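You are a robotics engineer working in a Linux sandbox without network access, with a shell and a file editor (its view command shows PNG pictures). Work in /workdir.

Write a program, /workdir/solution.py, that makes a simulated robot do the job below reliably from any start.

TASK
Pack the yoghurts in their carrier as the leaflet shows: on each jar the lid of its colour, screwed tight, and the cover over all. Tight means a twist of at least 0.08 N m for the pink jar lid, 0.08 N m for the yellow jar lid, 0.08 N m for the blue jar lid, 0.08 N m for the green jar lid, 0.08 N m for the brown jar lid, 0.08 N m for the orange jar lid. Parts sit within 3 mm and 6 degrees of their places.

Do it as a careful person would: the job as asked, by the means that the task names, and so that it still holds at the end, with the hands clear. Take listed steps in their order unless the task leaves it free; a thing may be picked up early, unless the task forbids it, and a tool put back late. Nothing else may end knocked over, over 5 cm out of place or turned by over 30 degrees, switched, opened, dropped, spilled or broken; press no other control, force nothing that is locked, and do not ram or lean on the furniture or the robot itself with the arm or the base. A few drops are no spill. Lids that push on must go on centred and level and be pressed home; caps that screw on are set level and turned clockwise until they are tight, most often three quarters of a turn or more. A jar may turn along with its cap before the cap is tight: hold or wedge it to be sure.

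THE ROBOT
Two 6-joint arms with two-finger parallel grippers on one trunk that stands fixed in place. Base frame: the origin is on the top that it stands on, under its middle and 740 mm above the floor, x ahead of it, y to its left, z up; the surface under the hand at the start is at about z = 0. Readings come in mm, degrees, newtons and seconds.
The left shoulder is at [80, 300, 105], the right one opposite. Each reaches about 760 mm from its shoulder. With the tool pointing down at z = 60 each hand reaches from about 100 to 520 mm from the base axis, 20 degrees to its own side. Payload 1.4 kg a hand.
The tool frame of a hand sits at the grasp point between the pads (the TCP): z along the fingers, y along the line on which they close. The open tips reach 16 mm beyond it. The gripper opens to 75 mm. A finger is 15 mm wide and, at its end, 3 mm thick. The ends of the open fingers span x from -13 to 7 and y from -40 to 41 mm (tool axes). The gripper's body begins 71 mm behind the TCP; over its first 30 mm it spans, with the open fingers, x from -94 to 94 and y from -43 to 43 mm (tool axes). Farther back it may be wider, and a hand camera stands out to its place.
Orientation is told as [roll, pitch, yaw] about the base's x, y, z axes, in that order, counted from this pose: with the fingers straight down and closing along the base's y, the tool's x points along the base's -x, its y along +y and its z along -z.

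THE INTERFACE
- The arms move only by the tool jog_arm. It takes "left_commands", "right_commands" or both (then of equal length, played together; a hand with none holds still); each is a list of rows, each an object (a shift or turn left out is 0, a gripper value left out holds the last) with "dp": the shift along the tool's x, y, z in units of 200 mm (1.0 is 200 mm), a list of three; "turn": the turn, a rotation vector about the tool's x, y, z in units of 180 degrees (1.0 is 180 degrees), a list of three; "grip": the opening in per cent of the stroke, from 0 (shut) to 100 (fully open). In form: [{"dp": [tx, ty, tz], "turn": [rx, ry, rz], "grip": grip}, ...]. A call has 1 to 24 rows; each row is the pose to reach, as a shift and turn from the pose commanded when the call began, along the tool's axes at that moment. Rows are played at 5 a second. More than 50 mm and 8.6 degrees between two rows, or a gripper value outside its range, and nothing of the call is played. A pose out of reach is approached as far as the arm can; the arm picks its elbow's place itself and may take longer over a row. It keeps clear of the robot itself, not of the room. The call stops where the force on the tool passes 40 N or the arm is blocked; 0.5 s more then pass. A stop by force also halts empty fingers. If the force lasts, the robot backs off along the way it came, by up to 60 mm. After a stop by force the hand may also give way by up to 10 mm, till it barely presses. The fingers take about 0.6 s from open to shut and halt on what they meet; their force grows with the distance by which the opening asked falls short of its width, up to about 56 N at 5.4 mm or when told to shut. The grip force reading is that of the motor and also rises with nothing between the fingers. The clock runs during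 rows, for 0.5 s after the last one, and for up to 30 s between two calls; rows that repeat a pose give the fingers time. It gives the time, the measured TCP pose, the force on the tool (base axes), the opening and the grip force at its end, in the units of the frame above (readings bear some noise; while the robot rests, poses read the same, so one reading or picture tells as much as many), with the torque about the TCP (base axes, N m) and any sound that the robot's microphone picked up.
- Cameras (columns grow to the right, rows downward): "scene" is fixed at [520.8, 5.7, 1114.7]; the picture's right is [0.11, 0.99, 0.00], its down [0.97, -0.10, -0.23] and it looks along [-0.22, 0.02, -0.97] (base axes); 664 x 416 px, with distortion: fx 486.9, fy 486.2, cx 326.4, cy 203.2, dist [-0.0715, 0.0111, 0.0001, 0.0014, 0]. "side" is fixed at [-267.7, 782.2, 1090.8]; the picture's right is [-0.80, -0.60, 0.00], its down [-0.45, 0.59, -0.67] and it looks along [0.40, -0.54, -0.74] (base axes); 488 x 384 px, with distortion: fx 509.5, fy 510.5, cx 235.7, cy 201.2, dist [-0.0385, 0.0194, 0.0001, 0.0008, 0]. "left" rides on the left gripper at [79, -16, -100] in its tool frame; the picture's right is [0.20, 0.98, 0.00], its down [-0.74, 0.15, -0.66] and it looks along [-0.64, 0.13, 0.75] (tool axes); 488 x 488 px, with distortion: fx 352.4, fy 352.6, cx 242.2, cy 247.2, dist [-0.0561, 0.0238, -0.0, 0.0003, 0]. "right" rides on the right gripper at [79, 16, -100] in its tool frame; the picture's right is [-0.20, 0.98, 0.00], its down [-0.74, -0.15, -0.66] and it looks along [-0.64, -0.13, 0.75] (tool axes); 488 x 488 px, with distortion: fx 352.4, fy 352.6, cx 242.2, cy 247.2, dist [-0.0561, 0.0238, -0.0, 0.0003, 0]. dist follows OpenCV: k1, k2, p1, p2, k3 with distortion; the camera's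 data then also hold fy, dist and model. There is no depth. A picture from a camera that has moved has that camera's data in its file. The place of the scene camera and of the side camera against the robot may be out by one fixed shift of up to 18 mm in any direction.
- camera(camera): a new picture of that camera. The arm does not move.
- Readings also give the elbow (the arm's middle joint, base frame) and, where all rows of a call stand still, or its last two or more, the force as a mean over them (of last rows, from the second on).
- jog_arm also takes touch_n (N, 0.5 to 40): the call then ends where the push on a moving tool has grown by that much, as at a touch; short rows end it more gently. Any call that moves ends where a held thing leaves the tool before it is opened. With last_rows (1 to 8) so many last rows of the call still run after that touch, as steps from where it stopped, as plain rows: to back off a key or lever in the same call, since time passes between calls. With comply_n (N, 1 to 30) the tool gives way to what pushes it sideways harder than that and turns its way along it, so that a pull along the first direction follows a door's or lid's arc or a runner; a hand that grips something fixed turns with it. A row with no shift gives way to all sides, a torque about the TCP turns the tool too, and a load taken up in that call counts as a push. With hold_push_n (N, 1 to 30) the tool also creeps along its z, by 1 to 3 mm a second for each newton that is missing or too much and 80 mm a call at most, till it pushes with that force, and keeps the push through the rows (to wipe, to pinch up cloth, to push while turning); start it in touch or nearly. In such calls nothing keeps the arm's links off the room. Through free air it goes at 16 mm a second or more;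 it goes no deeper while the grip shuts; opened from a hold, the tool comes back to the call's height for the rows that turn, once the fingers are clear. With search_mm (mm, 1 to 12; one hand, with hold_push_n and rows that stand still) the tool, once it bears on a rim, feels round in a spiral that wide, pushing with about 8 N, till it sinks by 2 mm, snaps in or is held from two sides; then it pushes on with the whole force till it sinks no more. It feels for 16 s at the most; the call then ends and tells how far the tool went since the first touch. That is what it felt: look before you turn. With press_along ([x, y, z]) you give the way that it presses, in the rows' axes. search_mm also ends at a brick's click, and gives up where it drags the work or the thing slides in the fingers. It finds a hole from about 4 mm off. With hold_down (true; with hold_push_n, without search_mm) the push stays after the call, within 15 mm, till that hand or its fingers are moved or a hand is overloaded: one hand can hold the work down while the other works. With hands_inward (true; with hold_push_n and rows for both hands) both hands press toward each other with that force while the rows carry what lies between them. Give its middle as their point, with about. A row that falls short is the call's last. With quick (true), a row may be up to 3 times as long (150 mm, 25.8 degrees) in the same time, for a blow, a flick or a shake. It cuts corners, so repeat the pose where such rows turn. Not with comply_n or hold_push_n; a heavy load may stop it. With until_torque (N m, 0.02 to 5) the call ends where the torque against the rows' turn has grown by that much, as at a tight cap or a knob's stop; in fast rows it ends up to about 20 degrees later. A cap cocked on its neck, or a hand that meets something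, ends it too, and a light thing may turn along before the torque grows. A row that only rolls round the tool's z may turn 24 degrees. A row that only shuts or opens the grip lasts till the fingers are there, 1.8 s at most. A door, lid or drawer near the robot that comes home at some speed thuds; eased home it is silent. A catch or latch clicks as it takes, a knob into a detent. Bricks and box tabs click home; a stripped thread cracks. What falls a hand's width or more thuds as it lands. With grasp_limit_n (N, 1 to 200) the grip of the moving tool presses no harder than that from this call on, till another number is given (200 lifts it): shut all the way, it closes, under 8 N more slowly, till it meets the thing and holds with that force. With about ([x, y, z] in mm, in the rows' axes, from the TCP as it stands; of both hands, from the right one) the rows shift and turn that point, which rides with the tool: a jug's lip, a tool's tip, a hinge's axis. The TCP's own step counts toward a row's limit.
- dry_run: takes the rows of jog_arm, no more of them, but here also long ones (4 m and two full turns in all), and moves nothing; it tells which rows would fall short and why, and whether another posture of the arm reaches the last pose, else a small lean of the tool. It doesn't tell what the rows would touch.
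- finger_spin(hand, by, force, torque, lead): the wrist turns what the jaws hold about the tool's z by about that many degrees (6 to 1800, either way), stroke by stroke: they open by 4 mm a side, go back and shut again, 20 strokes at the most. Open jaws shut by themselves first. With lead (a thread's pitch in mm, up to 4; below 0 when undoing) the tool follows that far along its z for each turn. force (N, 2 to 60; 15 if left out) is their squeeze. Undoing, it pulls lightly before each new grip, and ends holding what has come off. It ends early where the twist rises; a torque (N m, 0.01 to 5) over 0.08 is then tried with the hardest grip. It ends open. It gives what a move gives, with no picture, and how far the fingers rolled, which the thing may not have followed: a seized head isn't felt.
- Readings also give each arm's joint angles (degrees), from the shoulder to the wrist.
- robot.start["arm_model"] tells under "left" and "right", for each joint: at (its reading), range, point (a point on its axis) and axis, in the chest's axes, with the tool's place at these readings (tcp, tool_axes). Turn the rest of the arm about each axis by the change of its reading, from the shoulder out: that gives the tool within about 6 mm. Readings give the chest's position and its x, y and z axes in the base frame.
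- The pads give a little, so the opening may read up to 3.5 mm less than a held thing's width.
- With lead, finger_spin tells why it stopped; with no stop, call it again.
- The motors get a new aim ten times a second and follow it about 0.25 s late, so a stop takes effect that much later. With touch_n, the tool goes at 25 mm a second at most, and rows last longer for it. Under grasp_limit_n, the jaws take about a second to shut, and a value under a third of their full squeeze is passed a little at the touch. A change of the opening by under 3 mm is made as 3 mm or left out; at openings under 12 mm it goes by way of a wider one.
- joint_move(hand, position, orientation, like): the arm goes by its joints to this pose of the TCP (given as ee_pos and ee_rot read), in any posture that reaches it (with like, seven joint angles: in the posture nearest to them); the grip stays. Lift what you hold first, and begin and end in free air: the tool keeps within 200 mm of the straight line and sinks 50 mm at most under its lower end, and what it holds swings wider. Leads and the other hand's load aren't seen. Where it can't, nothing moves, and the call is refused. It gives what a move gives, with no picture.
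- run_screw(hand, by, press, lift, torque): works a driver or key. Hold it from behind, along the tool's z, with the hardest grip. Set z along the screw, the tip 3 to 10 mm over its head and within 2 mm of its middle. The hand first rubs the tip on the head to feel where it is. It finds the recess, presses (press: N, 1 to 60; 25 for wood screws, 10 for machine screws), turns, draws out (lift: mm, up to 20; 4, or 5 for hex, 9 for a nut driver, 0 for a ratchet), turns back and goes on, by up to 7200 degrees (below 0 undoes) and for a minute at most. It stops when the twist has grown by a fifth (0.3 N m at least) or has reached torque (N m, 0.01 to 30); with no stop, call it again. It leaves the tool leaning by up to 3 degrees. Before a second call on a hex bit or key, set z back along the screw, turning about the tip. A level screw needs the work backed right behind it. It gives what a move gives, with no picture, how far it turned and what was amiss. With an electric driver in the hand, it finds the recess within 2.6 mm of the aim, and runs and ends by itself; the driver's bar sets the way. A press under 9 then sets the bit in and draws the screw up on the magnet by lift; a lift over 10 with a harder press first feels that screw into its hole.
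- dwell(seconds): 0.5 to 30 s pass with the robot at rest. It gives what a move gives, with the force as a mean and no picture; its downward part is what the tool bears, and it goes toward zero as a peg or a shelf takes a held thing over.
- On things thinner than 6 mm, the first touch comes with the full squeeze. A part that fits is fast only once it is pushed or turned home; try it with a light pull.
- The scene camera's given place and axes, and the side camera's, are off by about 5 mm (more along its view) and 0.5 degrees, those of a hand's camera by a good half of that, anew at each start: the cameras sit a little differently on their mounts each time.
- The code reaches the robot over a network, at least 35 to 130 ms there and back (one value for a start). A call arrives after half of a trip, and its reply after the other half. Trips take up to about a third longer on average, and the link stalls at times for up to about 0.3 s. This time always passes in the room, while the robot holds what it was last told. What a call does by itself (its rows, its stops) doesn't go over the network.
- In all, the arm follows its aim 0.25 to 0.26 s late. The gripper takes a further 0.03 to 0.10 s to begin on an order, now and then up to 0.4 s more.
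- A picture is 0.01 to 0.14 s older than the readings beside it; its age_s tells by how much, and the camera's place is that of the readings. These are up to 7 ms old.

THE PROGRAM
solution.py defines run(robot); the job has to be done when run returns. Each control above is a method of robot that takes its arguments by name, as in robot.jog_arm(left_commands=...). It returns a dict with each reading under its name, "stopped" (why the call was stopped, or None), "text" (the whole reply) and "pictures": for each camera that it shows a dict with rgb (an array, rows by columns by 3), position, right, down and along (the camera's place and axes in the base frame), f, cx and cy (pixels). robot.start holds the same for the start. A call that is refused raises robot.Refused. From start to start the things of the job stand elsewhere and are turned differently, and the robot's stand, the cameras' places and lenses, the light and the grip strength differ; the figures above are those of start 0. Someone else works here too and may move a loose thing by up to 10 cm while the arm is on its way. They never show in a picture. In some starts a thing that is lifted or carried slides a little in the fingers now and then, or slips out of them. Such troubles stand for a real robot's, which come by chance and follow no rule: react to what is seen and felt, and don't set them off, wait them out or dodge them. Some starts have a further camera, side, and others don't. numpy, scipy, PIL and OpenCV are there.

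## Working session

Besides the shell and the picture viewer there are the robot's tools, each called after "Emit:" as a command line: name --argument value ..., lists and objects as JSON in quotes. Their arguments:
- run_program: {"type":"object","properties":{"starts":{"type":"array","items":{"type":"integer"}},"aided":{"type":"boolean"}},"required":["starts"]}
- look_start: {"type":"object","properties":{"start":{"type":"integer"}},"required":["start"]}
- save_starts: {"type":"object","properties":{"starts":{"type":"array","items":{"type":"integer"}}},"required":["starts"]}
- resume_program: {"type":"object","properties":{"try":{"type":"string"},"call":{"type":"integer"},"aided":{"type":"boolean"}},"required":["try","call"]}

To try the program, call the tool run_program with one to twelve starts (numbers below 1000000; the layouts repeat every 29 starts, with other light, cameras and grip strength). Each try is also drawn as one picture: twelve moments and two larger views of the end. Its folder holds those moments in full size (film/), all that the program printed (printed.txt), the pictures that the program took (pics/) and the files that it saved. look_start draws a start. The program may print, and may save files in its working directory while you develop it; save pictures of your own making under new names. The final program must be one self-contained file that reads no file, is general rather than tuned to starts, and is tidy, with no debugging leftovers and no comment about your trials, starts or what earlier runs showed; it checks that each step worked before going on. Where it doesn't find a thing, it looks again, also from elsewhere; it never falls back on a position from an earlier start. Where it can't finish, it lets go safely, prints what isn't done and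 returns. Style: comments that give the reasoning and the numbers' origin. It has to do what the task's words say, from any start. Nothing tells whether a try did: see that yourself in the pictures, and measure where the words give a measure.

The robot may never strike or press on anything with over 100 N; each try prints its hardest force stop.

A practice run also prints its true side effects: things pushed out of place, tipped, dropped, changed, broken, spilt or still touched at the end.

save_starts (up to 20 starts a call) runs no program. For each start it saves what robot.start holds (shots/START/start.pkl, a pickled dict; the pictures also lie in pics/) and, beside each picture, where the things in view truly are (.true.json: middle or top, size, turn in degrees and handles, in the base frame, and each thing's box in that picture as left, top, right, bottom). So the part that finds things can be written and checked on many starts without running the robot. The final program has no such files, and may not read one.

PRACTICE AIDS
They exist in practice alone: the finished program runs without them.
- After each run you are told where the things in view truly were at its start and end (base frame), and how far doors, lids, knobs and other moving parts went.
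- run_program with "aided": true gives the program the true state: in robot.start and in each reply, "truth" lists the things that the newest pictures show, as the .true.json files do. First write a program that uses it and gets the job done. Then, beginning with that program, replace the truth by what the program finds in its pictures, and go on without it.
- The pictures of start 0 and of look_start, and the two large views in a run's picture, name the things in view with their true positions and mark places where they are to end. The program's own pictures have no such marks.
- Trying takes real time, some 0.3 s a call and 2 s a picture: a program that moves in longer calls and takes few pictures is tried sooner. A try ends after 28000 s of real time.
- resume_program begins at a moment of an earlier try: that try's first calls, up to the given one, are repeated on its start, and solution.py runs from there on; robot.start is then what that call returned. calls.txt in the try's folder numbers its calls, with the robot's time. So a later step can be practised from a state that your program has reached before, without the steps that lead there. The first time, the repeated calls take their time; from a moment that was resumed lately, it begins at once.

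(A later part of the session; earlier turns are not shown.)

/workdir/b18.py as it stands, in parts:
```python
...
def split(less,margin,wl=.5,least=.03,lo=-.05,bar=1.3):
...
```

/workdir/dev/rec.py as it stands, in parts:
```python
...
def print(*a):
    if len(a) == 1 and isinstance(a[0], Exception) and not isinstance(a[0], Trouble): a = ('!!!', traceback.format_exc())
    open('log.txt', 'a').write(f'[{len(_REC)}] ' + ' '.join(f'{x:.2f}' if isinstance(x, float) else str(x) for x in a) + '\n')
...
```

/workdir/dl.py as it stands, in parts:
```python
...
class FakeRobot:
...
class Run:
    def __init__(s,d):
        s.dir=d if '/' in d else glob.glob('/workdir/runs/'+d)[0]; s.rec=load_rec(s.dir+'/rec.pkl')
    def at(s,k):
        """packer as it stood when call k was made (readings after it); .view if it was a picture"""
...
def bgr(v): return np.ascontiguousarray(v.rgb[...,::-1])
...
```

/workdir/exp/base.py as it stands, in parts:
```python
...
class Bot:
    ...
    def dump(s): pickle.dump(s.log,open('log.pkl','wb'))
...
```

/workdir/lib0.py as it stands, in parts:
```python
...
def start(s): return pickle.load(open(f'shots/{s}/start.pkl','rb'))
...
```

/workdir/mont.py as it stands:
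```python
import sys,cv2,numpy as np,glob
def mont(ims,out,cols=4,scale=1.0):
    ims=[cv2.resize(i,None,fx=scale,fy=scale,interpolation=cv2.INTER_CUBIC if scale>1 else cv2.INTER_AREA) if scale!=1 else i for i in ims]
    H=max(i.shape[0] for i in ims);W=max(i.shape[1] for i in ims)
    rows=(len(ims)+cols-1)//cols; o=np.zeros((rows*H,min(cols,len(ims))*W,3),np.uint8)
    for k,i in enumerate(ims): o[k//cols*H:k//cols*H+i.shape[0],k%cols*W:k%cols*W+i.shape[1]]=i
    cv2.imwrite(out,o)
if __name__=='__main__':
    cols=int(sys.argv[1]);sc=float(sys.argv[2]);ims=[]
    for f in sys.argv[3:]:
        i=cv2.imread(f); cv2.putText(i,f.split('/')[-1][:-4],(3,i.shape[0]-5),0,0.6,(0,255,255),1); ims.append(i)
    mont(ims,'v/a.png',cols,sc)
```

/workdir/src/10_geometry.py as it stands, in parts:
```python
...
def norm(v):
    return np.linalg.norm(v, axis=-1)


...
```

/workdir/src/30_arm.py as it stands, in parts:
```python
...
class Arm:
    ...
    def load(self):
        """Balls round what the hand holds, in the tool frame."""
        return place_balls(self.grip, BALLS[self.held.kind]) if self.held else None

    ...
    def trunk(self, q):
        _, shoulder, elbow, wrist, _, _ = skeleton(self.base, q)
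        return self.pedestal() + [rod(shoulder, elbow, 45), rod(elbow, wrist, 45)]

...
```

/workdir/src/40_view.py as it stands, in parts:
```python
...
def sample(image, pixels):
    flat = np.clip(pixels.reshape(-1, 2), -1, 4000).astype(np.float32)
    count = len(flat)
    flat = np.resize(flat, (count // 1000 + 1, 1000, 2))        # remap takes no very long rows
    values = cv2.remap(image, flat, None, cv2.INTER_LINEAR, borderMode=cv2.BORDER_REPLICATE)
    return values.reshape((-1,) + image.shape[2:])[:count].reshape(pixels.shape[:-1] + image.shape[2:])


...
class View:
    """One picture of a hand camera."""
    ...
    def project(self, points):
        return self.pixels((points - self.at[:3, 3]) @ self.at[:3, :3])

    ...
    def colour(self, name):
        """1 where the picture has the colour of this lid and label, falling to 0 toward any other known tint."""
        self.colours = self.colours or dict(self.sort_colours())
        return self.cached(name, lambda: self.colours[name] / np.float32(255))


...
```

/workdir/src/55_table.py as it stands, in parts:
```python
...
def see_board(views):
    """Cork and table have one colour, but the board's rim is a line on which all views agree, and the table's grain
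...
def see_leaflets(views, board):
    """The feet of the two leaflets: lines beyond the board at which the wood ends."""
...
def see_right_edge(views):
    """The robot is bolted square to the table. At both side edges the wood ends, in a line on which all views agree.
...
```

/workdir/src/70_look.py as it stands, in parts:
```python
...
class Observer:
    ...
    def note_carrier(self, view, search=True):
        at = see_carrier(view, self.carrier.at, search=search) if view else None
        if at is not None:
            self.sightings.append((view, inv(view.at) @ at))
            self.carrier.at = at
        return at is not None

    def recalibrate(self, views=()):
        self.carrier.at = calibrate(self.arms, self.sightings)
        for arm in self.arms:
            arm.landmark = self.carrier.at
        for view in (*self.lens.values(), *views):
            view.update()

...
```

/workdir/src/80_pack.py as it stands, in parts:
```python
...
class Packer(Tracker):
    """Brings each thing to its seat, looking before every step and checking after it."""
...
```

Emit:
run_program --starts '[290,291,296,297,299,305,307,313,315,317]'

```text
start 290: the program ran to its end; ended at 1295 s after 670 calls; force stops 0; side effects: none; picture: runs/026_start290/film.png
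truly, at the start (base frame, mm): yoghurt carrier middle [362.0, 26.0, 30.0], turned -90.0 degrees; pink yoghurt jar middle [169.0, 322.0, 43.0], turned 52.0 degrees; yellow yoghurt jar middle [478.0, -174.0, 50.0], turned 127.0 degrees; blue yoghurt jar middle [310.0, 271.0, 50.0], turned 176.0 degrees; green yoghurt jar middle [499.0, -368.0, 50.0], turned -64.0 degrees; brown yoghurt jar middle [215.0, 80.0, 50.0], turned -50.0 degrees; orange yoghurt jar middle [323.0, -361.0, 50.0], turned -173.0 degrees; carrier cover middle [442.0, 298.0, 56.0], turned -90.0 degrees; pink jar lid middle [525.0, -68.0, 20.0], turned 156.0 degrees; yellow jar lid middle [209.0, -351.0, 20.0], turned -108.0 degrees; blue jar lid middle [203.0, -219.0, 20.0], turned -150.0 degrees; green jar lid middle [553.0, -279.0, 16.0], turned 76.0 degrees; brown jar lid middle [392.0, -137.0, 20.0], turned -3.0 degrees; orange jar lid middle [226.0, -66.0, 20.0], turned 117.0 degrees; yoghurt leaflet middle [682.0, 246.0, 133.0], turned -90.0 degrees; jar board middle [372.0, 26.0, 6.0], turned -90.0 degrees
truly, at the end (base frame, mm): yoghurt carrier middle [362.0, 26.0, 30.0], turned -90.0 degrees; pink yoghurt jar middle [402.0, 103.0, 56.0], turned 90.0 degrees; yellow yoghurt jar middle [401.0, 27.0, 56.0], turned -90.0 degrees; blue yoghurt jar middle [401.0, -49.0, 56.0], turned 180.0 degrees; green yoghurt jar middle [321.0, 103.0, 56.0], turned 0.0 degrees; brown yoghurt jar middle [323.0, 27.0, 56.0], turned -90.0 degrees; orange yoghurt jar middle [322.0, -50.0, 56.0], turned -180.0 degrees; carrier cover middle [361.0, 27.0, 82.0], turned -90.0 degrees; pink jar lid middle [402.0, 103.0, 88.0], turned 153.0 degrees; yellow jar lid middle [401.0, 27.0, 88.0], turned -23.0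 degrees; blue jar lid middle [401.0, -49.0, 88.0], turned 102.0 degrees; green jar lid middle [321.0, 103.0, 88.0], turned 110.0 degrees; brown jar lid middle [323.0, 27.0, 88.0], turned -100.0 degrees; orange jar lid middle [322.0, -50.0, 88.0], turned -42.0 degrees; jar board middle [372.0, 26.0, 6.0], turned -90.0 degrees
the pink jar is not where it was
the pink jar is not where it was
the pink jar is not where it was
the right arm was stopped: stopped in row 4 (right hand): the held thing left the tool; the commanded pose is now the measured one
the left arm was stopped: stopped in row 4 (left hand): the held thing left the tool; the commanded pose is now the measured one
All is packed.

start 291: the program ran to its end; ended at 1306 s after 691 calls; force stops 0; side effects: none; picture: runs/026_start291/film.png
truly, at the start (base frame, mm): yoghurt carrier middle [362.0, 26.0, 30.0], turned -90.0 degrees; pink yoghurt jar middle [234.0, 358.0, 50.0], turned 22.0 degrees; yellow yoghurt jar middle [454.0, -226.0, 50.0], turned -179.0 degrees; blue yoghurt jar middle [254.0, 263.0, 50.0], turned 124.0 degrees; green yoghurt jar middle [348.0, -172.0, 50.0], turned 8.0 degrees; brown yoghurt jar middle [158.0, 214.0, 38.0], turned 173.0 degrees; orange yoghurt jar middle [377.0, -411.0, 41.0], turned 151.0 degrees; carrier cover middle [442.0, 298.0, 56.0], turned -90.0 degrees; pink jar lid middle [555.0, 75.0, 16.0], turned 68.0 degrees; yellow jar lid middle [211.0, -310.0, 20.0], turned 30.0 degrees; blue jar lid middle [220.0, -54.0, 20.0], turned 109.0 degrees; green jar lid middle [556.0, -159.0, 16.0], turned -72.0 degrees; brown jar lid middle [549.0, -271.0, 18.0], turned 56.0 degrees; orange jar lid middle [187.0, -137.0, 15.0], turned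 -154.0 degrees; jar board middle [372.0, 26.0, 6.0], turned -90.0 degrees; yoghurt leaflet middle [715.0, 245.0, 133.0], turned -90.0 degrees
truly, at the end (base frame, mm): yoghurt carrier middle [362.0, 26.0, 30.0], turned -90.0 degrees; pink yoghurt jar middle [403.0, 101.0, 56.0], turned 179.0 degrees; yellow yoghurt jar middle [402.0, 27.0, 56.0], turned -180.0 degrees; blue yoghurt jar middle [402.0, -49.0, 56.0], turned 90.0 degrees; green yoghurt jar middle [323.0, 103.0, 56.0], turned 0.0 degrees; brown yoghurt jar middle [321.0, 27.0, 56.0], turned 180.0 degrees; orange yoghurt jar middle [323.0, -50.0, 56.0], turned 0.0 degrees; carrier cover middle [361.0, 27.0, 82.0], turned -90.0 degrees; pink jar lid middle [403.0, 101.0, 88.0], turned 36.0 degrees; yellow jar lid middle [402.0, 27.0, 88.0], turned 102.0 degrees; blue jar lid middle [402.0, -49.0, 88.0], turned 81.0 degrees; green jar lid middle [323.0, 103.0, 88.0], turned -173.0 degrees; brown jar lid middle [321.0, 27.0, 88.0], turned 85.0 degrees; orange jar lid middle [323.0, -50.0, 88.0], turned -160.0 degrees; jar board middle [372.0, 26.0, 6.0], turned -90.0 degrees
the pink jar is not where it was
the pink jar is not where it was
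the right arm was stopped: stopped in row 1 (right hand): the held thing left the tool; the commanded pose is now the measured one
the brown lid is not where it was
the brown lid is not where it was
the orange lid is not held squarely
All is packed.

start 296: the program ran to its end; ended at 1133 s after 568 calls; force stops 0; side effects: none; picture: runs/026_start296/film.png
truly, at the start (base frame, mm): yoghurt carrier middle [347.0, 37.0, 30.0], turned -86.0 degrees; pink yoghurt jar middle [185.0, 348.0, 50.0], turned -56.0 degrees; yellow yoghurt jar middle [529.0, -195.0, 50.0], turned -133.0 degrees; blue yoghurt jar middle [201.0, 83.0, 50.0], turned -98.0 degrees; green yoghurt jar middle [445.0, -321.0, 50.0], turned 98.0 degrees; brown yoghurt jar middle [191.0, 161.0, 50.0], turned -106.0 degrees; orange yoghurt jar middle [482.0, -63.0, 50.0], turned -112.0 degrees; carrier cover middle [396.0, 335.0, 56.0], turned -80.0 degrees; pink jar lid middle [555.0, -281.0, 18.0], turned -15.0 degrees; yellow jar lid middle [204.0, -64.0, 20.0], turned -18.0 degrees; blue jar lid middle [227.0, -368.0, 17.0], turned 138.0 degrees; green jar lid middle [350.0, -141.0, 20.0], turned 177.0 degrees; brown jar lid middle [348.0, -351.0, 20.0], turned -110.0 degrees; orange jar lid middle [179.0, -148.0, 14.0], turned -176.0 degrees; yoghurt leaflet middle [676.0, 252.0, 133.0], turned -90.0 degrees; jar board middle [357.0, 38.0, 6.0], turned -86.0 degrees
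truly, at the end (base frame, mm): yoghurt carrier middle [347.0, 37.0, 30.0], turned -86.0 degrees; pink yoghurt jar middle [382.0, 115.0, 56.0], turned 4.0 degrees; yellow yoghurt jar middle [388.0, 39.0, 56.0], turned -176.0 degrees; blue yoghurt jar middle [391.0, -35.0, 56.0], turned -176.0 degrees; green yoghurt jar middle [302.0, 110.0, 56.0], turned -176.0 degrees; brown yoghurt jar middle [307.0, 35.0, 56.0], turned -87.0 degrees; orange yoghurt jar middle [313.0, -42.0, 56.0], turned -86.0 degrees; carrier cover middle [346.0, 37.0, 82.0], turned -86.0 degrees; pink jar lid middle [382.0, 115.0, 88.0], turned 170.0 degrees; yellow jar lid middle [388.0, 39.0, 88.0], turned -107.0 degrees; blue jar lid middle [391.0, -35.0, 88.0], turned -133.0 degrees; green jar lid middle [302.0, 110.0, 88.0], turned 123.0 degrees; brown jar lid middle [307.0, 35.0, 88.0], turned -20.0 degrees; orange jar lid middle [313.0, -42.0, 88.0], turned -163.0 degrees; jar board middle [357.0, 38.0, 6.0], turned -86.0 degrees
All is packed.

start 297: the program ran to its end; ended at 1196 s after 624 calls; force stops 0; side effects: none; picture: runs/026_start297/film.png
truly, at the start (base frame, mm): yoghurt carrier middle [326.0, 50.0, 30.0], turned -94.0 degrees; pink yoghurt jar middle [207.0, 384.0, 50.0], turned 71.0 degrees; yellow yoghurt jar middle [571.0, -110.0, 25.0], turned 93.0 degrees; blue yoghurt jar middle [148.0, 64.0, 38.0], turned 101.0 degrees; green yoghurt jar middle [406.0, -298.0, 50.0], turned -49.0 degrees; brown yoghurt jar middle [184.0, 148.0, 50.0], turned -167.0 degrees; orange yoghurt jar middle [453.0, -190.0, 50.0], turned 71.0 degrees; carrier cover middle [413.0, 361.0, 56.0], turned 150.0 degrees; pink jar lid middle [505.0, -16.0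, 20.0], turned 151.0 degrees; yellow jar lid middle [204.0, -325.0, 20.0], turned -72.0 degrees; blue jar lid middle [150.0, -51.0, 8.0], turned 11.0 degrees; green jar lid middle [532.0, -269.0, 15.0], turned 175.0 degrees; brown jar lid middle [326.0, -262.0, 20.0], turned -90.0 degrees; orange jar lid middle [257.0, -214.0, 20.0], turned -30.0 degrees; jar board middle [347.0, 48.0, 6.0], turned -91.0 degrees; yoghurt leaflet middle [689.0, 248.0, 133.0], turned -91.0 degrees
truly, at the end (base frame, mm): yoghurt carrier middle [326.0, 49.0, 30.0], turned -94.0 degrees; pink yoghurt jar middle [371.0, 123.0, 56.0], turned -94.0 degrees; yellow yoghurt jar middle [367.0, 46.0, 56.0], turned 176.0 degrees; blue yoghurt jar middle [360.0, -29.0, 56.0], turned 176.0 degrees; green yoghurt jar middle [291.0, 129.0, 56.0], turned 87.0 degrees; brown yoghurt jar middle [287.0, 53.0, 56.0], turned 176.0 degrees; orange yoghurt jar middle [281.0, -24.0, 56.0], turned 86.0 degrees; carrier cover middle [326.0, 50.0, 82.0], turned 86.0 degrees; pink jar lid middle [371.0, 123.0, 88.0], turned 128.0 degrees; yellow jar lid middle [367.0, 46.0, 88.0], turned 81.0 degrees; blue jar lid middle [360.0, -29.0, 88.0], turned -159.0 degrees; green jar lid middle [291.0, 129.0, 88.0], turned 164.0 degrees; brown jar lid middle [287.0, 53.0, 88.0], turned -142.0 degrees; orange jar lid middle [281.0, -24.0, 88.0], turned -107.0 degrees; jar board middle [347.0, 48.0, 6.0], turned -91.0 degrees
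the yellow lid is not where it was
the right arm was stopped: a row fell short
All is packed.

start 299: the program ran to its end; ended at 2462 s after 1414 calls; force stops 0; side effects: none; picture: runs/026_start299/film.png
truly, at the start (base frame, mm): yoghurt carrier middle [488.0, 96.0, 30.0], turned -95.0 degrees; pink yoghurt jar middle [172.0, 403.0, 25.0], turned -76.0 degrees; yellow yoghurt jar middle [520.0, -73.0, 50.0], turned 52.0 degrees; blue yoghurt jar middle [261.0, 162.0, 50.0], turned -70.0 degrees; green yoghurt jar middle [438.0, -62.0, 50.0], turned 169.0 degrees; brown yoghurt jar middle [307.0, 430.0, 50.0], turned -127.0 degrees; orange yoghurt jar middle [535.0, -163.0, 50.0], turned 47.0 degrees; carrier cover middle [446.0, 365.0, 56.0], turned 94.0 degrees; pink jar lid middle [448.0, -227.0, 20.0], turned 138.0 degrees; yellow jar lid middle [203.0, -171.0, 17.0], turned -6.0 degrees; blue jar lid middle [259.0, 28.0, 20.0], turned -56.0 degrees; green jar lid middle [553.0, -248.0, 18.0], turned 112.0 degrees; brown jar lid middle [328.0, -368.0, 15.0], turned -134.0 degrees; orange jar lid middle [313.0, -286.0, 20.0], turned -9.0 degrees; jar board middle [392.0, 45.0, 6.0], turned -93.0 degrees; yoghurt leaflet middle [701.0, 244.0, 133.0], turned -90.0 degrees
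truly, at the end (base frame, mm): yoghurt carrier middle [488.0, 96.0, 30.0], turned -95.0 degrees; pink yoghurt jar middle [535.0, 169.0, 56.0], turned 85.0 degrees; yellow yoghurt jar middle [527.0, 94.0, 56.0], turned 85.0 degrees; blue yoghurt jar middle [523.0, 17.0, 56.0], turned -5.0 degrees; green yoghurt jar middle [455.0, 175.0, 56.0], turned -95.0 degrees; brown yoghurt jar middle [448.0, 100.0, 56.0], turned -94.0 degrees; orange yoghurt jar middle [443.0, 25.0, 56.0], turned 175.0 degrees; carrier cover middle [446.0, 365.0, 56.0], turned 94.0 degrees; pink jar lid middle [535.0, 169.0, 88.0], turned 179.0 degrees; yellow jar lid middle [527.0, 94.0, 88.0], turned 36.0 degrees; blue jar lid middle [523.0, 17.0, 88.0], turned -170.0 degrees; green jar lid middle [455.0, 175.0, 88.0], turned 84.0 degrees; brown jar lid middle [328.0, -368.0, 15.0], turned -135.0 degrees; orange jar lid middle [443.0, 25.0, 88.0], turned 59.0 degrees; jar board middle [392.0, 45.0, 6.0], turned -93.0 degrees
the orange jar is not seen in its pocket
the yellow lid is not held squarely
the green lid is not where it was
the green lid is not where it was
the fingers did not shut on the green lid as they should
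the green lid is not where it was
the green lid is not where it was
the brown lid was not found
the right arm has no free way
the brown lid was not found
the brown lid was not found
the brown lid was not found
Not done: brown lid, cover

start 305: the program ran to its end; ended at 1332 s after 701 calls; force stops 0; side effects: none; picture: runs/026_start305/film.png
truly, at the start (base frame, mm): yoghurt carrier middle [364.0, 28.0, 30.0], turned -90.0 degrees; pink yoghurt jar middle [143.0, 365.0, 25.0], turned 26.0 degrees; yellow yoghurt jar middle [588.0, -82.0, 45.0], turned 62.0 degrees; blue yoghurt jar middle [160.0, 139.0, 38.0], turned 50.0 degrees; green yoghurt jar middle [517.0, -357.0, 50.0], turned -64.0 degrees; brown yoghurt jar middle [170.0, 256.0, 42.0], turned 49.0 degrees; orange yoghurt jar middle [585.0, -213.0, 39.0], turned -172.0 degrees; carrier cover middle [446.0, 300.0, 56.0], turned -90.0 degrees; pink jar lid middle [345.0, -152.0, 20.0], turned 4.0 degrees; yellow jar lid middle [198.0, -219.0, 18.0], turned -172.0 degrees; blue jar lid middle [188.0, 24.0, 15.0], turned 122.0 degrees; green jar lid middle [403.0, -255.0, 20.0], turned 42.0 degrees; brown jar lid middle [386.0, -368.0, 20.0], turned -121.0 degrees; orange jar lid middle [284.0, -358.0, 20.0], turned -176.0 degrees; jar board middle [374.0, 28.0, 6.0], turned -90.0 degrees; yoghurt leaflet middle [695.0, 249.0, 133.0], turned -93.0 degrees
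truly, at the end (base frame, mm): yoghurt carrier middle [365.0, 30.0, 30.0], turned -90.0 degrees; pink yoghurt jar middle [406.0, 105.0, 56.0], turned -1.0 degrees; yellow yoghurt jar middle [405.0, 29.0, 56.0], turned 90.0 degrees; blue yoghurt jar middle [404.0, -46.0, 56.0], turned 90.0 degrees; green yoghurt jar middle [324.0, 107.0, 56.0], turned 90.0 degrees; brown yoghurt jar middle [325.0, 31.0, 56.0], turned 90.0 degrees; orange yoghurt jar middle [325.0, -47.0, 56.0], turned -90.0 degrees; carrier cover middle [365.0, 30.0, 82.0], turned -90.0 degrees; pink jar lid middle [406.0, 105.0, 88.0], turned -2.0 degrees; yellow jar lid middle [405.0, 29.0, 88.0], turned 155.0 degrees; blue jar lid middle [404.0, -46.0, 88.0], turned -40.0 degrees; green jar lid middle [324.0, 107.0, 88.0], turned 108.0 degrees; brown jar lid middle [325.0, 31.0, 88.0], turned -31.0 degrees; orange jar lid middle [325.0, -47.0, 88.0], turned 178.0 degrees; jar board middle [374.0, 28.0, 6.0], turned -90.0 degrees
the brown jar is not where it was
the brown jar is not where it was
All is packed.

start 307: the program ran to its end; ended at 1294 s after 639 calls; force stops 0; side effects: none; picture: runs/026_start307/film.png
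truly, at the start (base frame, mm): yoghurt carrier middle [468.0, 102.0, 29.0], turned -1.0 degrees; pink yoghurt jar middle [169.0, 190.0, 43.0], turned 29.0 degrees; yellow yoghurt jar middle [502.0, -68.0, 50.0], turned -164.0 degrees; blue yoghurt jar middle [204.0, 411.0, 50.0], turned -76.0 degrees; green yoghurt jar middle [359.0, -261.0, 50.0], turned -102.0 degrees; brown yoghurt jar middle [272.0, 193.0, 50.0], turned -161.0 degrees; orange yoghurt jar middle [481.0, -404.0, 43.0], turned 16.0 degrees; carrier cover middle [437.0, 345.0, 56.0], turned -176.0 degrees; pink jar lid middle [350.0, -64.0, 20.0], turned 132.0 degrees; yellow jar lid middle [192.0, -156.0, 17.0], turned -166.0 degrees; blue jar lid middle [268.0, -20.0, 20.0], turned 85.0 degrees; green jar lid middle [404.0, -333.0, 20.0], turned 96.0 degrees; brown jar lid middle [510.0, -244.0, 20.0], turned -121.0 degrees; orange jar lid middle [192.0, -11.0, 16.0], turned -16.0 degrees; jar board middle [372.0, 26.0, 6.0], turned -90.0 degrees; yoghurt leaflet middle [701.0, 244.0, 133.0], turned -90.0 degrees
truly, at the end (base frame, mm): yoghurt carrier middle [468.0, 101.0, 29.0], turned -2.0 degrees; pink yoghurt jar middle [393.0, 143.0, 55.0], turned -2.0 degrees; yellow yoghurt jar middle [470.0, 141.0, 54.0], turned -91.0 degrees; blue yoghurt jar middle [546.0, 139.0, 53.0], turned 179.0 degrees; green yoghurt jar middle [391.0, 64.0, 55.0], turned -92.0 degrees; brown yoghurt jar middle [468.0, 62.0, 54.0], turned -92.0 degrees; orange yoghurt jar middle [544.0, 59.0, 53.0], turned 179.0 degrees; carrier cover middle [469.0, 101.0, 81.0], turned 179.0 degrees; pink jar lid middle [393.0, 143.0, 88.0], turned 120.0 degrees; yellow jar lid middle [471.0, 141.0, 87.0], turned -155.0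 degrees; blue jar lid middle [546.0, 139.0, 86.0], turned 33.0 degrees; green jar lid middle [392.0, 64.0, 88.0], turned 111.0 degrees; brown jar lid middle [468.0, 62.0, 87.0], turned -54.0 degrees; orange jar lid middle [544.0, 59.0, 86.0], turned 33.0 degrees; jar board middle [372.0, 26.0, 6.0], turned -90.0 degrees
All is packed.

start 313: the program ran to its end; ended at 2455 s after 1331 calls; force stops 0; side effects: none; picture: runs/026_start313/film.png
truly, at the start (base frame, mm): yoghurt carrier middle [311.0, 36.0, 30.0], turned 0.0 degrees; pink yoghurt jar middle [188.0, 352.0, 50.0], turned -33.0 degrees; yellow yoghurt jar middle [322.0, -453.0, 43.0], turned 82.0 degrees; blue yoghurt jar middle [107.0, 151.0, 38.0], turned -162.0 degrees; green yoghurt jar middle [517.0, -305.0, 44.0], turned 57.0 degrees; brown yoghurt jar middle [246.0, 211.0, 50.0], turned -2.0 degrees; orange yoghurt jar middle [539.0, 7.0, 41.0], turned -8.0 degrees; carrier cover middle [392.0, 248.0, 56.0], turned -90.0 degrees; pink jar lid middle [334.0, -291.0, 20.0], turned -176.0 degrees; yellow jar lid middle [164.0, -114.0, 20.0], turned -168.0 degrees; blue jar lid middle [135.0, -38.0, 15.0], turned -12.0 degrees; green jar lid middle [403.0, -271.0, 20.0], turned 179.0 degrees; brown jar lid middle [498.0, -113.0, 18.0], turned 18.0 degrees; orange jar lid middle [108.0, 65.0, 8.0], turned -49.0 degrees; carton leaflet middle [651.0, -242.0, 133.0], turned -90.0 degrees; yoghurt leaflet middle [651.0, 194.0, 133.0], turned -90.0 degrees
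truly, at the end (base frame, mm): yoghurt carrier middle [311.0, 36.0, 30.0], turned 0.0 degrees; pink yoghurt jar middle [235.0, 77.0, 56.0], turned 0.0 degrees; yellow yoghurt jar middle [310.0, 76.0, 56.0], turned -180.0 degrees; blue yoghurt jar middle [387.0, 77.0, 56.0], turned -179.0 degrees; green yoghurt jar middle [236.0, -4.0, 56.0], turned -180.0 degrees; brown yoghurt jar middle [310.0, -3.0, 56.0], turned 1.0 degrees; orange yoghurt jar middle [386.0, -4.0, 56.0], turned 90.0 degrees; carrier cover middle [392.0, 248.0, 56.0], turned -90.0 degrees; pink jar lid middle [235.0, 77.0, 88.0], turned 137.0 degrees; yellow jar lid middle [310.0, 76.0, 88.0], turned -162.0 degrees; blue jar lid middle [387.0, 77.0, 88.0], turned -172.0 degrees; green jar lid middle [236.0, -4.0, 88.0], turned 173.0 degrees; brown jar lid middle [310.0, -3.0, 88.0], turned -2.0 degrees; orange jar lid middle [108.0, 65.0, 8.0], turned -49.0 degrees; jar board middle [322.0, -24.0, 6.0], turned -90.0 degrees
the pink jar is not where it was
there is no way to take the yellow jar
the yellow lid is not where it was
the yellow jar is not seen in its pocket
there is no way to take the orange jar
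the right arm was stopped: stopped in row 4 (right hand): the held thing left the tool; the commanded pose is now the measured one
the orange jar was not found
the orange jar was not found
the orange jar was not found
there is no way to take the orange jar
there is no way to take the orange jar
the orange jar is not seen in its pocket
the orange jar was not found
the brown lid is not where it was
the brown lid is not where it was
Not done: orange jar, orange lid, cover

start 315: the program ran to its end; ended at 1546 s after 877 calls; force stops 0; side effects: none; picture: runs/026_start315/film.png
truly, at the start (base frame, mm): yoghurt carrier middle [411.0, 42.0, 30.0], turned 86.0 degrees; pink yoghurt jar middle [143.0, 396.0, 30.0], turned 96.0 degrees; yellow yoghurt jar middle [470.0, -236.0, 50.0], turned -91.0 degrees; blue yoghurt jar middle [145.0, 76.0, 25.0], turned 106.0 degrees; green yoghurt jar middle [472.0, -391.0, 44.0], turned 123.0 degrees; brown yoghurt jar middle [299.0, 291.0, 50.0], turned -63.0 degrees; orange yoghurt jar middle [426.0, -142.0, 50.0], turned 98.0 degrees; carrier cover middle [448.0, 306.0, 56.0], turned -91.0 degrees; pink jar lid middle [546.0, -283.0, 18.0], turned -64.0 degrees; yellow jar lid middle [170.0, -124.0, 8.0], turned -77.0 degrees; blue jar lid middle [182.0, -231.0, 15.0], turned -76.0 degrees; green jar lid middle [511.0, -163.0, 20.0], turned 124.0 degrees; brown jar lid middle [361.0, -357.0, 20.0], turned -80.0 degrees; orange jar lid middle [245.0, -154.0, 20.0], turned 54.0 degrees; jar board middle [374.0, 35.0, 6.0], turned -91.0 degrees; yoghurt leaflet middle [701.0, 244.0, 133.0], turned -90.0 degrees
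truly, at the end (base frame, mm): yoghurt carrier middle [412.0, 42.0, 30.0], turned 86.0 degrees; pink yoghurt jar middle [457.0, 115.0, 56.0], turned 85.0 degrees; yellow yoghurt jar middle [453.0, 39.0, 56.0], turned -94.0 degrees; blue yoghurt jar middle [446.0, -37.0, 56.0], turned -94.0 degrees; green yoghurt jar middle [377.0, 122.0, 56.0], turned 176.0 degrees; brown yoghurt jar middle [371.0, 45.0, 56.0], turned -94.0 degrees; orange yoghurt jar middle [367.0, -30.0, 56.0], turned 176.0 degrees; carrier cover middle [411.0, 43.0, 82.0], turned -94.0 degrees; pink jar lid middle [457.0, 116.0, 88.0], turned -47.0 degrees; yellow jar lid middle [453.0, 39.0, 88.0], turned -25.0 degrees; blue jar lid middle [446.0, -37.0, 88.0], turned 79.0 degrees; green jar lid middle [377.0, 122.0, 88.0], turned 97.0 degrees; brown jar lid middle [371.0, 45.0, 88.0], turned 21.0 degrees; orange jar lid middle [367.0, -30.0, 88.0], turned -36.0 degrees; jar board middle [374.0, 35.0, 6.0], turned -91.0 degrees
the left arm was stopped: stopped in row 8 (left hand): the held thing left the tool; the commanded pose is now the measured one
the pink jar is not where it was
the pink jar is not where it was
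there is no way to take the blue jar
there is no way to take the blue jar
there is no way to take the blue jar
there is no way to take the blue jar
there is no way to take the blue jar
the blue jar is not where it was
the blue jar is not where it was
the green jar is not where it was
the yellow lid is not where it was
the yellow lid is not where it was
All is packed.

start 317: the program ran to its end; ended at 1470 s after 808 calls; force stops 0; side effects: none; picture: runs/026_start317/film.png
truly, at the start (base frame, mm): yoghurt carrier middle [389.0, 69.0, 30.0], turned 11.0 degrees; pink yoghurt jar middle [233.0, 275.0, 50.0], turned 158.0 degrees; yellow yoghurt jar middle [546.0, -166.0, 50.0], turned -79.0 degrees; blue yoghurt jar middle [174.0, 387.0, 41.0], turned 162.0 degrees; green yoghurt jar middle [460.0, -298.0, 50.0], turned -63.0 degrees; brown yoghurt jar middle [144.0, 130.0, 30.0], turned 90.0 degrees; orange yoghurt jar middle [490.0, -80.0, 50.0], turned -49.0 degrees; carrier cover middle [477.0, 338.0, 56.0], turned 107.0 degrees; pink jar lid middle [558.0, -246.0, 18.0], turned 41.0 degrees; yellow jar lid middle [203.0, 18.0, 17.0], turned 159.0 degrees; blue jar lid middle [203.0, -220.0, 17.0], turned -133.0 degrees; green jar lid middle [563.0, -327.0, 16.0], turned -95.0 degrees; brown jar lid middle [386.0, -204.0, 20.0], turned -155.0 degrees; orange jar lid middle [288.0, -165.0, 20.0], turned 68.0 degrees; jar board middle [381.0, 48.0, 6.0], turned -90.0 degrees; yoghurt leaflet middle [701.0, 244.0, 133.0], turned -90.0 degrees
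truly, at the end (base frame, mm): yoghurt carrier middle [389.0, 69.0, 30.0], turned 11.0 degrees; pink yoghurt jar middle [306.0, 95.0, 56.0], turned -79.0 degrees; yellow yoghurt jar middle [382.0, 108.0, 56.0], turned -78.0 degrees; blue yoghurt jar middle [456.0, 124.0, 56.0], turned -79.0 degrees; green yoghurt jar middle [321.0, 16.0, 56.0], turned -79.0 degrees; brown yoghurt jar middle [395.0, 31.0, 56.0], turned -79.0 degrees; orange yoghurt jar middle [472.0, 45.0, 56.0], turned -79.0 degrees; carrier cover middle [388.0, 68.0, 82.0], turned 11.0 degrees; pink jar lid middle [306.0, 95.0, 88.0], turned -44.0 degrees; yellow jar lid middle [382.0, 108.0, 88.0], turned -123.0 degrees; blue jar lid middle [456.0, 124.0, 88.0], turned -48.0 degrees; green jar lid middle [321.0, 16.0, 88.0], turned -58.0 degrees; brown jar lid middle [395.0, 31.0, 88.0], turned -147.0 degrees; orange jar lid middle [472.0, 45.0, 88.0], turned 65.0 degrees; jar board middle [381.0, 48.0, 6.0], turned -90.0 degrees
the left arm was stopped: stopped in row 4 (left hand): the held thing left the tool; the commanded pose is now the measured one
the pink jar is not where it was
the yellow jar is not seen in its pocket
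the blue jar is not where it was
the blue jar is not where it was
the left arm was stopped: stopped in row 6 (left hand): the held thing left the tool; the commanded pose is now the measured one
the right arm was stopped: a row fell short
there is no way to take the brown jar
the brown jar is not seen in its pocket
the orange lid is not where it was
All is packed.
```

```bash
cd /workdir; ls runs/026_start299; ls runs/026_start299/pics | wc -l; ls runs/026_start299/pics | head -8; head -c 1500 runs/026_start299/calls.txt; cat runs/026_start299/pics/$(ls runs/026_start299/pics | sed -n 9p); echo; ls runs/026_start299/pics | tail -4
```

```text
calls.txt
film
film.png
pics
printed.txt
solution.py
1042
000_left.json
000_left.png
000_right.json
000_right.png
000_scene.json
000_scene.png
000_side.json
000_side.png
1 0.1 s camera
2 1.3 s jog_arm
3 2.1 s joint_move
4 2.1 s camera
5 3.5 s jog_arm
6 4.3 s joint_move
7 6.4 s jog_arm
8 11.1 s jog_arm
9 11.2 s camera
10 16.2 s jog_arm
11 16.2 s camera
12 20.2 s jog_arm
13 20.3 s camera
14 23.0 s jog_arm
15 23.0 s camera
16 25.2 s jog_arm
17 25.2 s camera
18 27.1 s jog_arm
19 27.2 s camera
20 31.1 s jog_arm
21 31.2 s camera
22 36.3 s jog_arm
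23 39.6 s jog_arm
24 39.7 s camera
25 44.6 s jog_arm
26 44.7 s camera
27 47.8 s jog_arm
28 47.9 s camera
29 49.4 s jog_arm
30 49.5 s camera
31 51.6 s jog_arm
32 51.6 s camera
33 54.7 s jog_arm
34 54.7 s camera
35 60.0 s jog_arm
36 60.1 s camera
37 62.8 s jog_arm
38 62.8 s camera
39 64.7 s jog_arm
40 64.8 s camera
41 67.0 s jog_arm
42 67.1 s camera
43 69.4 s jog_arm
44 69.5 s camera
45 72.6 s jog_arm
46 72.6 s camera
47 78.2 s jog_arm
48 78.2 s camera
49 80.1 s jog_arm
50 80.3 s camera
51 82.0 s jog_arm
52 82.1 s camera
53 84.0 s jog_arm
54 84.1 s camera
55 88.2 s jog_arm
56 92.0 s jog_arm
57 92.1 s camera
58 94.0 s jog_arm
59 94.0 s camera
60 97.8 s jog_arm
61 101.2 s jog_arm
62 101.2 s camera
63 102.9 s jog_arm
64 103.0 s camera
65 105.3 s jog_arm
66 105.3 s camera
67 139.9 s jog_arm
68 140.0 s camera
69 143.2 s jog_arm
70 143.3 s camera
71 146.7 s jog_arm
72 146.8 s camera
73 150.7 s jog_arm
74 154.1 s jog_arm
75 154.2 s camera
76 158.5 s jog_arm
77 160.9 s jog_arm
78 161.0 s camera
79 163.8 s jog_arm
80 163.9 s camera
81 167.3 s jog_arm
82 170.0 s jog_arm
83 170.1 s camera
84 173.7 s jog_arm
85 173.7 s {"position": [319.8, 280.5, 217.1], "right": [-0.2029, 0.9792, -0.0008], "down": [0.7471, 0.1553, 0.6463], "along": [0.633, 0.1305, -0.7631], "f": 352.4, "cx": 242.2, "cy": 247.2, "fy": 352.6, "dist": [-0.0561, 0.0238, -0.0, 0.0003, 0], "model": "radial", "age_s": 0.022}
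997_right.json
997_right.png
999_right.json
999_right.png
```

```bash
cd /workdir && cat > pl.py <<'EOF'
"""offline loader for plain (unhooked) runs"""
from dl import *
import json
class Plain:
    def __init__(s,d):
        s.dir='/workdir/runs/'+d
        s.files=sorted((int(os.path.basename(f).split('_')[0]),f) for f in glob.glob(s.dir+'/pics/*.png') if not os.path.basename(f).startswith('000'))
        s.ks=[k for k,_ in s.files]; s.f=dict(s.files)
        s.p=p=Packer(FakeRobot(pickle.load(open('/workdir/shots/0/start.pkl','rb')))); p.by={t.name:t for t in p.room.things}
        c=s.dir+'/cal.pkl'
        if os.path.exists(c):
            st,p.carrier.at,p.room.board,p.room.leaflets,p.room.right_edge=pickle.load(open(c,'rb'))
            for a,x in zip(p.arms,st): a.offsets,a.mount,a.base,a.white=x; a.landmark=p.carrier.at
        else:
            views=[s.view(k) for k in s.ks[2:15]]
            for v in views: p.note_carrier(v)
            p.recalibrate(views); more=[s.view(k) for k in s.ks[15:30]]
            for v in more: p.note_carrier(v,False)
            views+=more; p.recalibrate(views); p.room.board=see_board(views); p.room.leaflets,p.room.right_edge=see_leaflets(views,p.room.board),see_right_edge(views)
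            pickle.dump(([(a.offsets,a.mount,a.base,a.white) for a in p.arms],p.carrier.at,p.room.board,p.room.leaflets,p.room.right_edge),open(c,'wb'))
        for a in p.arms: p.lens[a]=s.view([k for k in s.ks if a.name in os.path.basename(s.f[k])][0])
    def view(s,k,opening=75):
        f=s.f[k]; a=s.p.arms['right' in os.path.basename(f)]
        v=View(a,dict(json.load(open(f[:-3]+'json')),rgb=np.ascontiguousarray(cv2.imread(f)[...,::-1]))); v.k=k; v.opening=opening
        v.blockers=a.trunk(v.q_read+a.offsets); return v
    def showing(s,place,a=0,b=9999,far=450):
        for k in s.ks:
            if a<=k<=b:
                v=s.view(k); uv=v.project(np.array([place],float))
                if sample(v.free,uv)[0]>.9 and norm(v.at[:3,3]-place)<far: yield v
def crop(v,place,half=60,size=240,im=None,text=''):
    uv=v.project(np.array([place],float))[0]; d=norm(v.at[:3,3]-place); h=half*v.focal[0]/d
    M=np.array([[size/2/h,0,size/2-uv[0]*size/2/h],[0,size/2/h,size/2-uv[1]*size/2/h]])
    out=cv2.warpAffine(bgr(v) if im is None else im,M,(size,size),flags=cv2.INTER_CUBIC)
    cv2.putText(out,f'{v.k}{v.arm.name[0]} d{d:.0f} {text}',(3,14),0,.45,(0,255,255),1); return out
def grey(x): return cv2.cvtColor((255*np.clip(x,0,1)).astype(np.uint8),cv2.COLOR_GRAY2BGR)
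EOF
cat > x7.py <<'EOF'
from pl import *
r=Plain('026_start299'); print([(a.offsets,a.white) for a in r.p.arms], r.p.room.right_edge)
P=(328-3,-368,15); vs=list(r.showing(P)); print([v.k for v in vs]); ims=[]
for v in vs[:4]+vs[4::max(1,len(vs)//14)][:14]: ims+=[crop(v,P,size=200),crop(v,P,size=200,im=grey(v.colour('brown')))]
mont(ims,'m244.png',8)
EOF
python3 x7.py
```

```text
[(array([-0.07,  0.1 ,  0.95,  0.51, -0.69,  0.03]), array([ 0.08,  0.  , -0.15])), (array([-0.09,  1.35,  0.2 , -0.19,  0.27, -0.36]), array([-0.68,  0.  ,  0.  ]))] -436.0
[4, 53, 56, 61, 63, 126, 130, 132, 136, 172, 174, 176, 181, 225, 227, 524, 526, 532, 792, 798, 800, 829, 834, 839, 872, 874, 876, 878, 906, 933, 937, 939, 1017, 1046, 1049, 1051, 1061, 1063, 1079, 1122, 1132, 1136, 1138, 1177, 1179, 1181, 1218, 1221, 1223, 1229, 1274, 1278, 1329, 1331, 1336, 1338, 1370, 1372, 1380, 1391, 1393, 1399, 1451, 1453, 1455, 1463, 1475, 1477]
```

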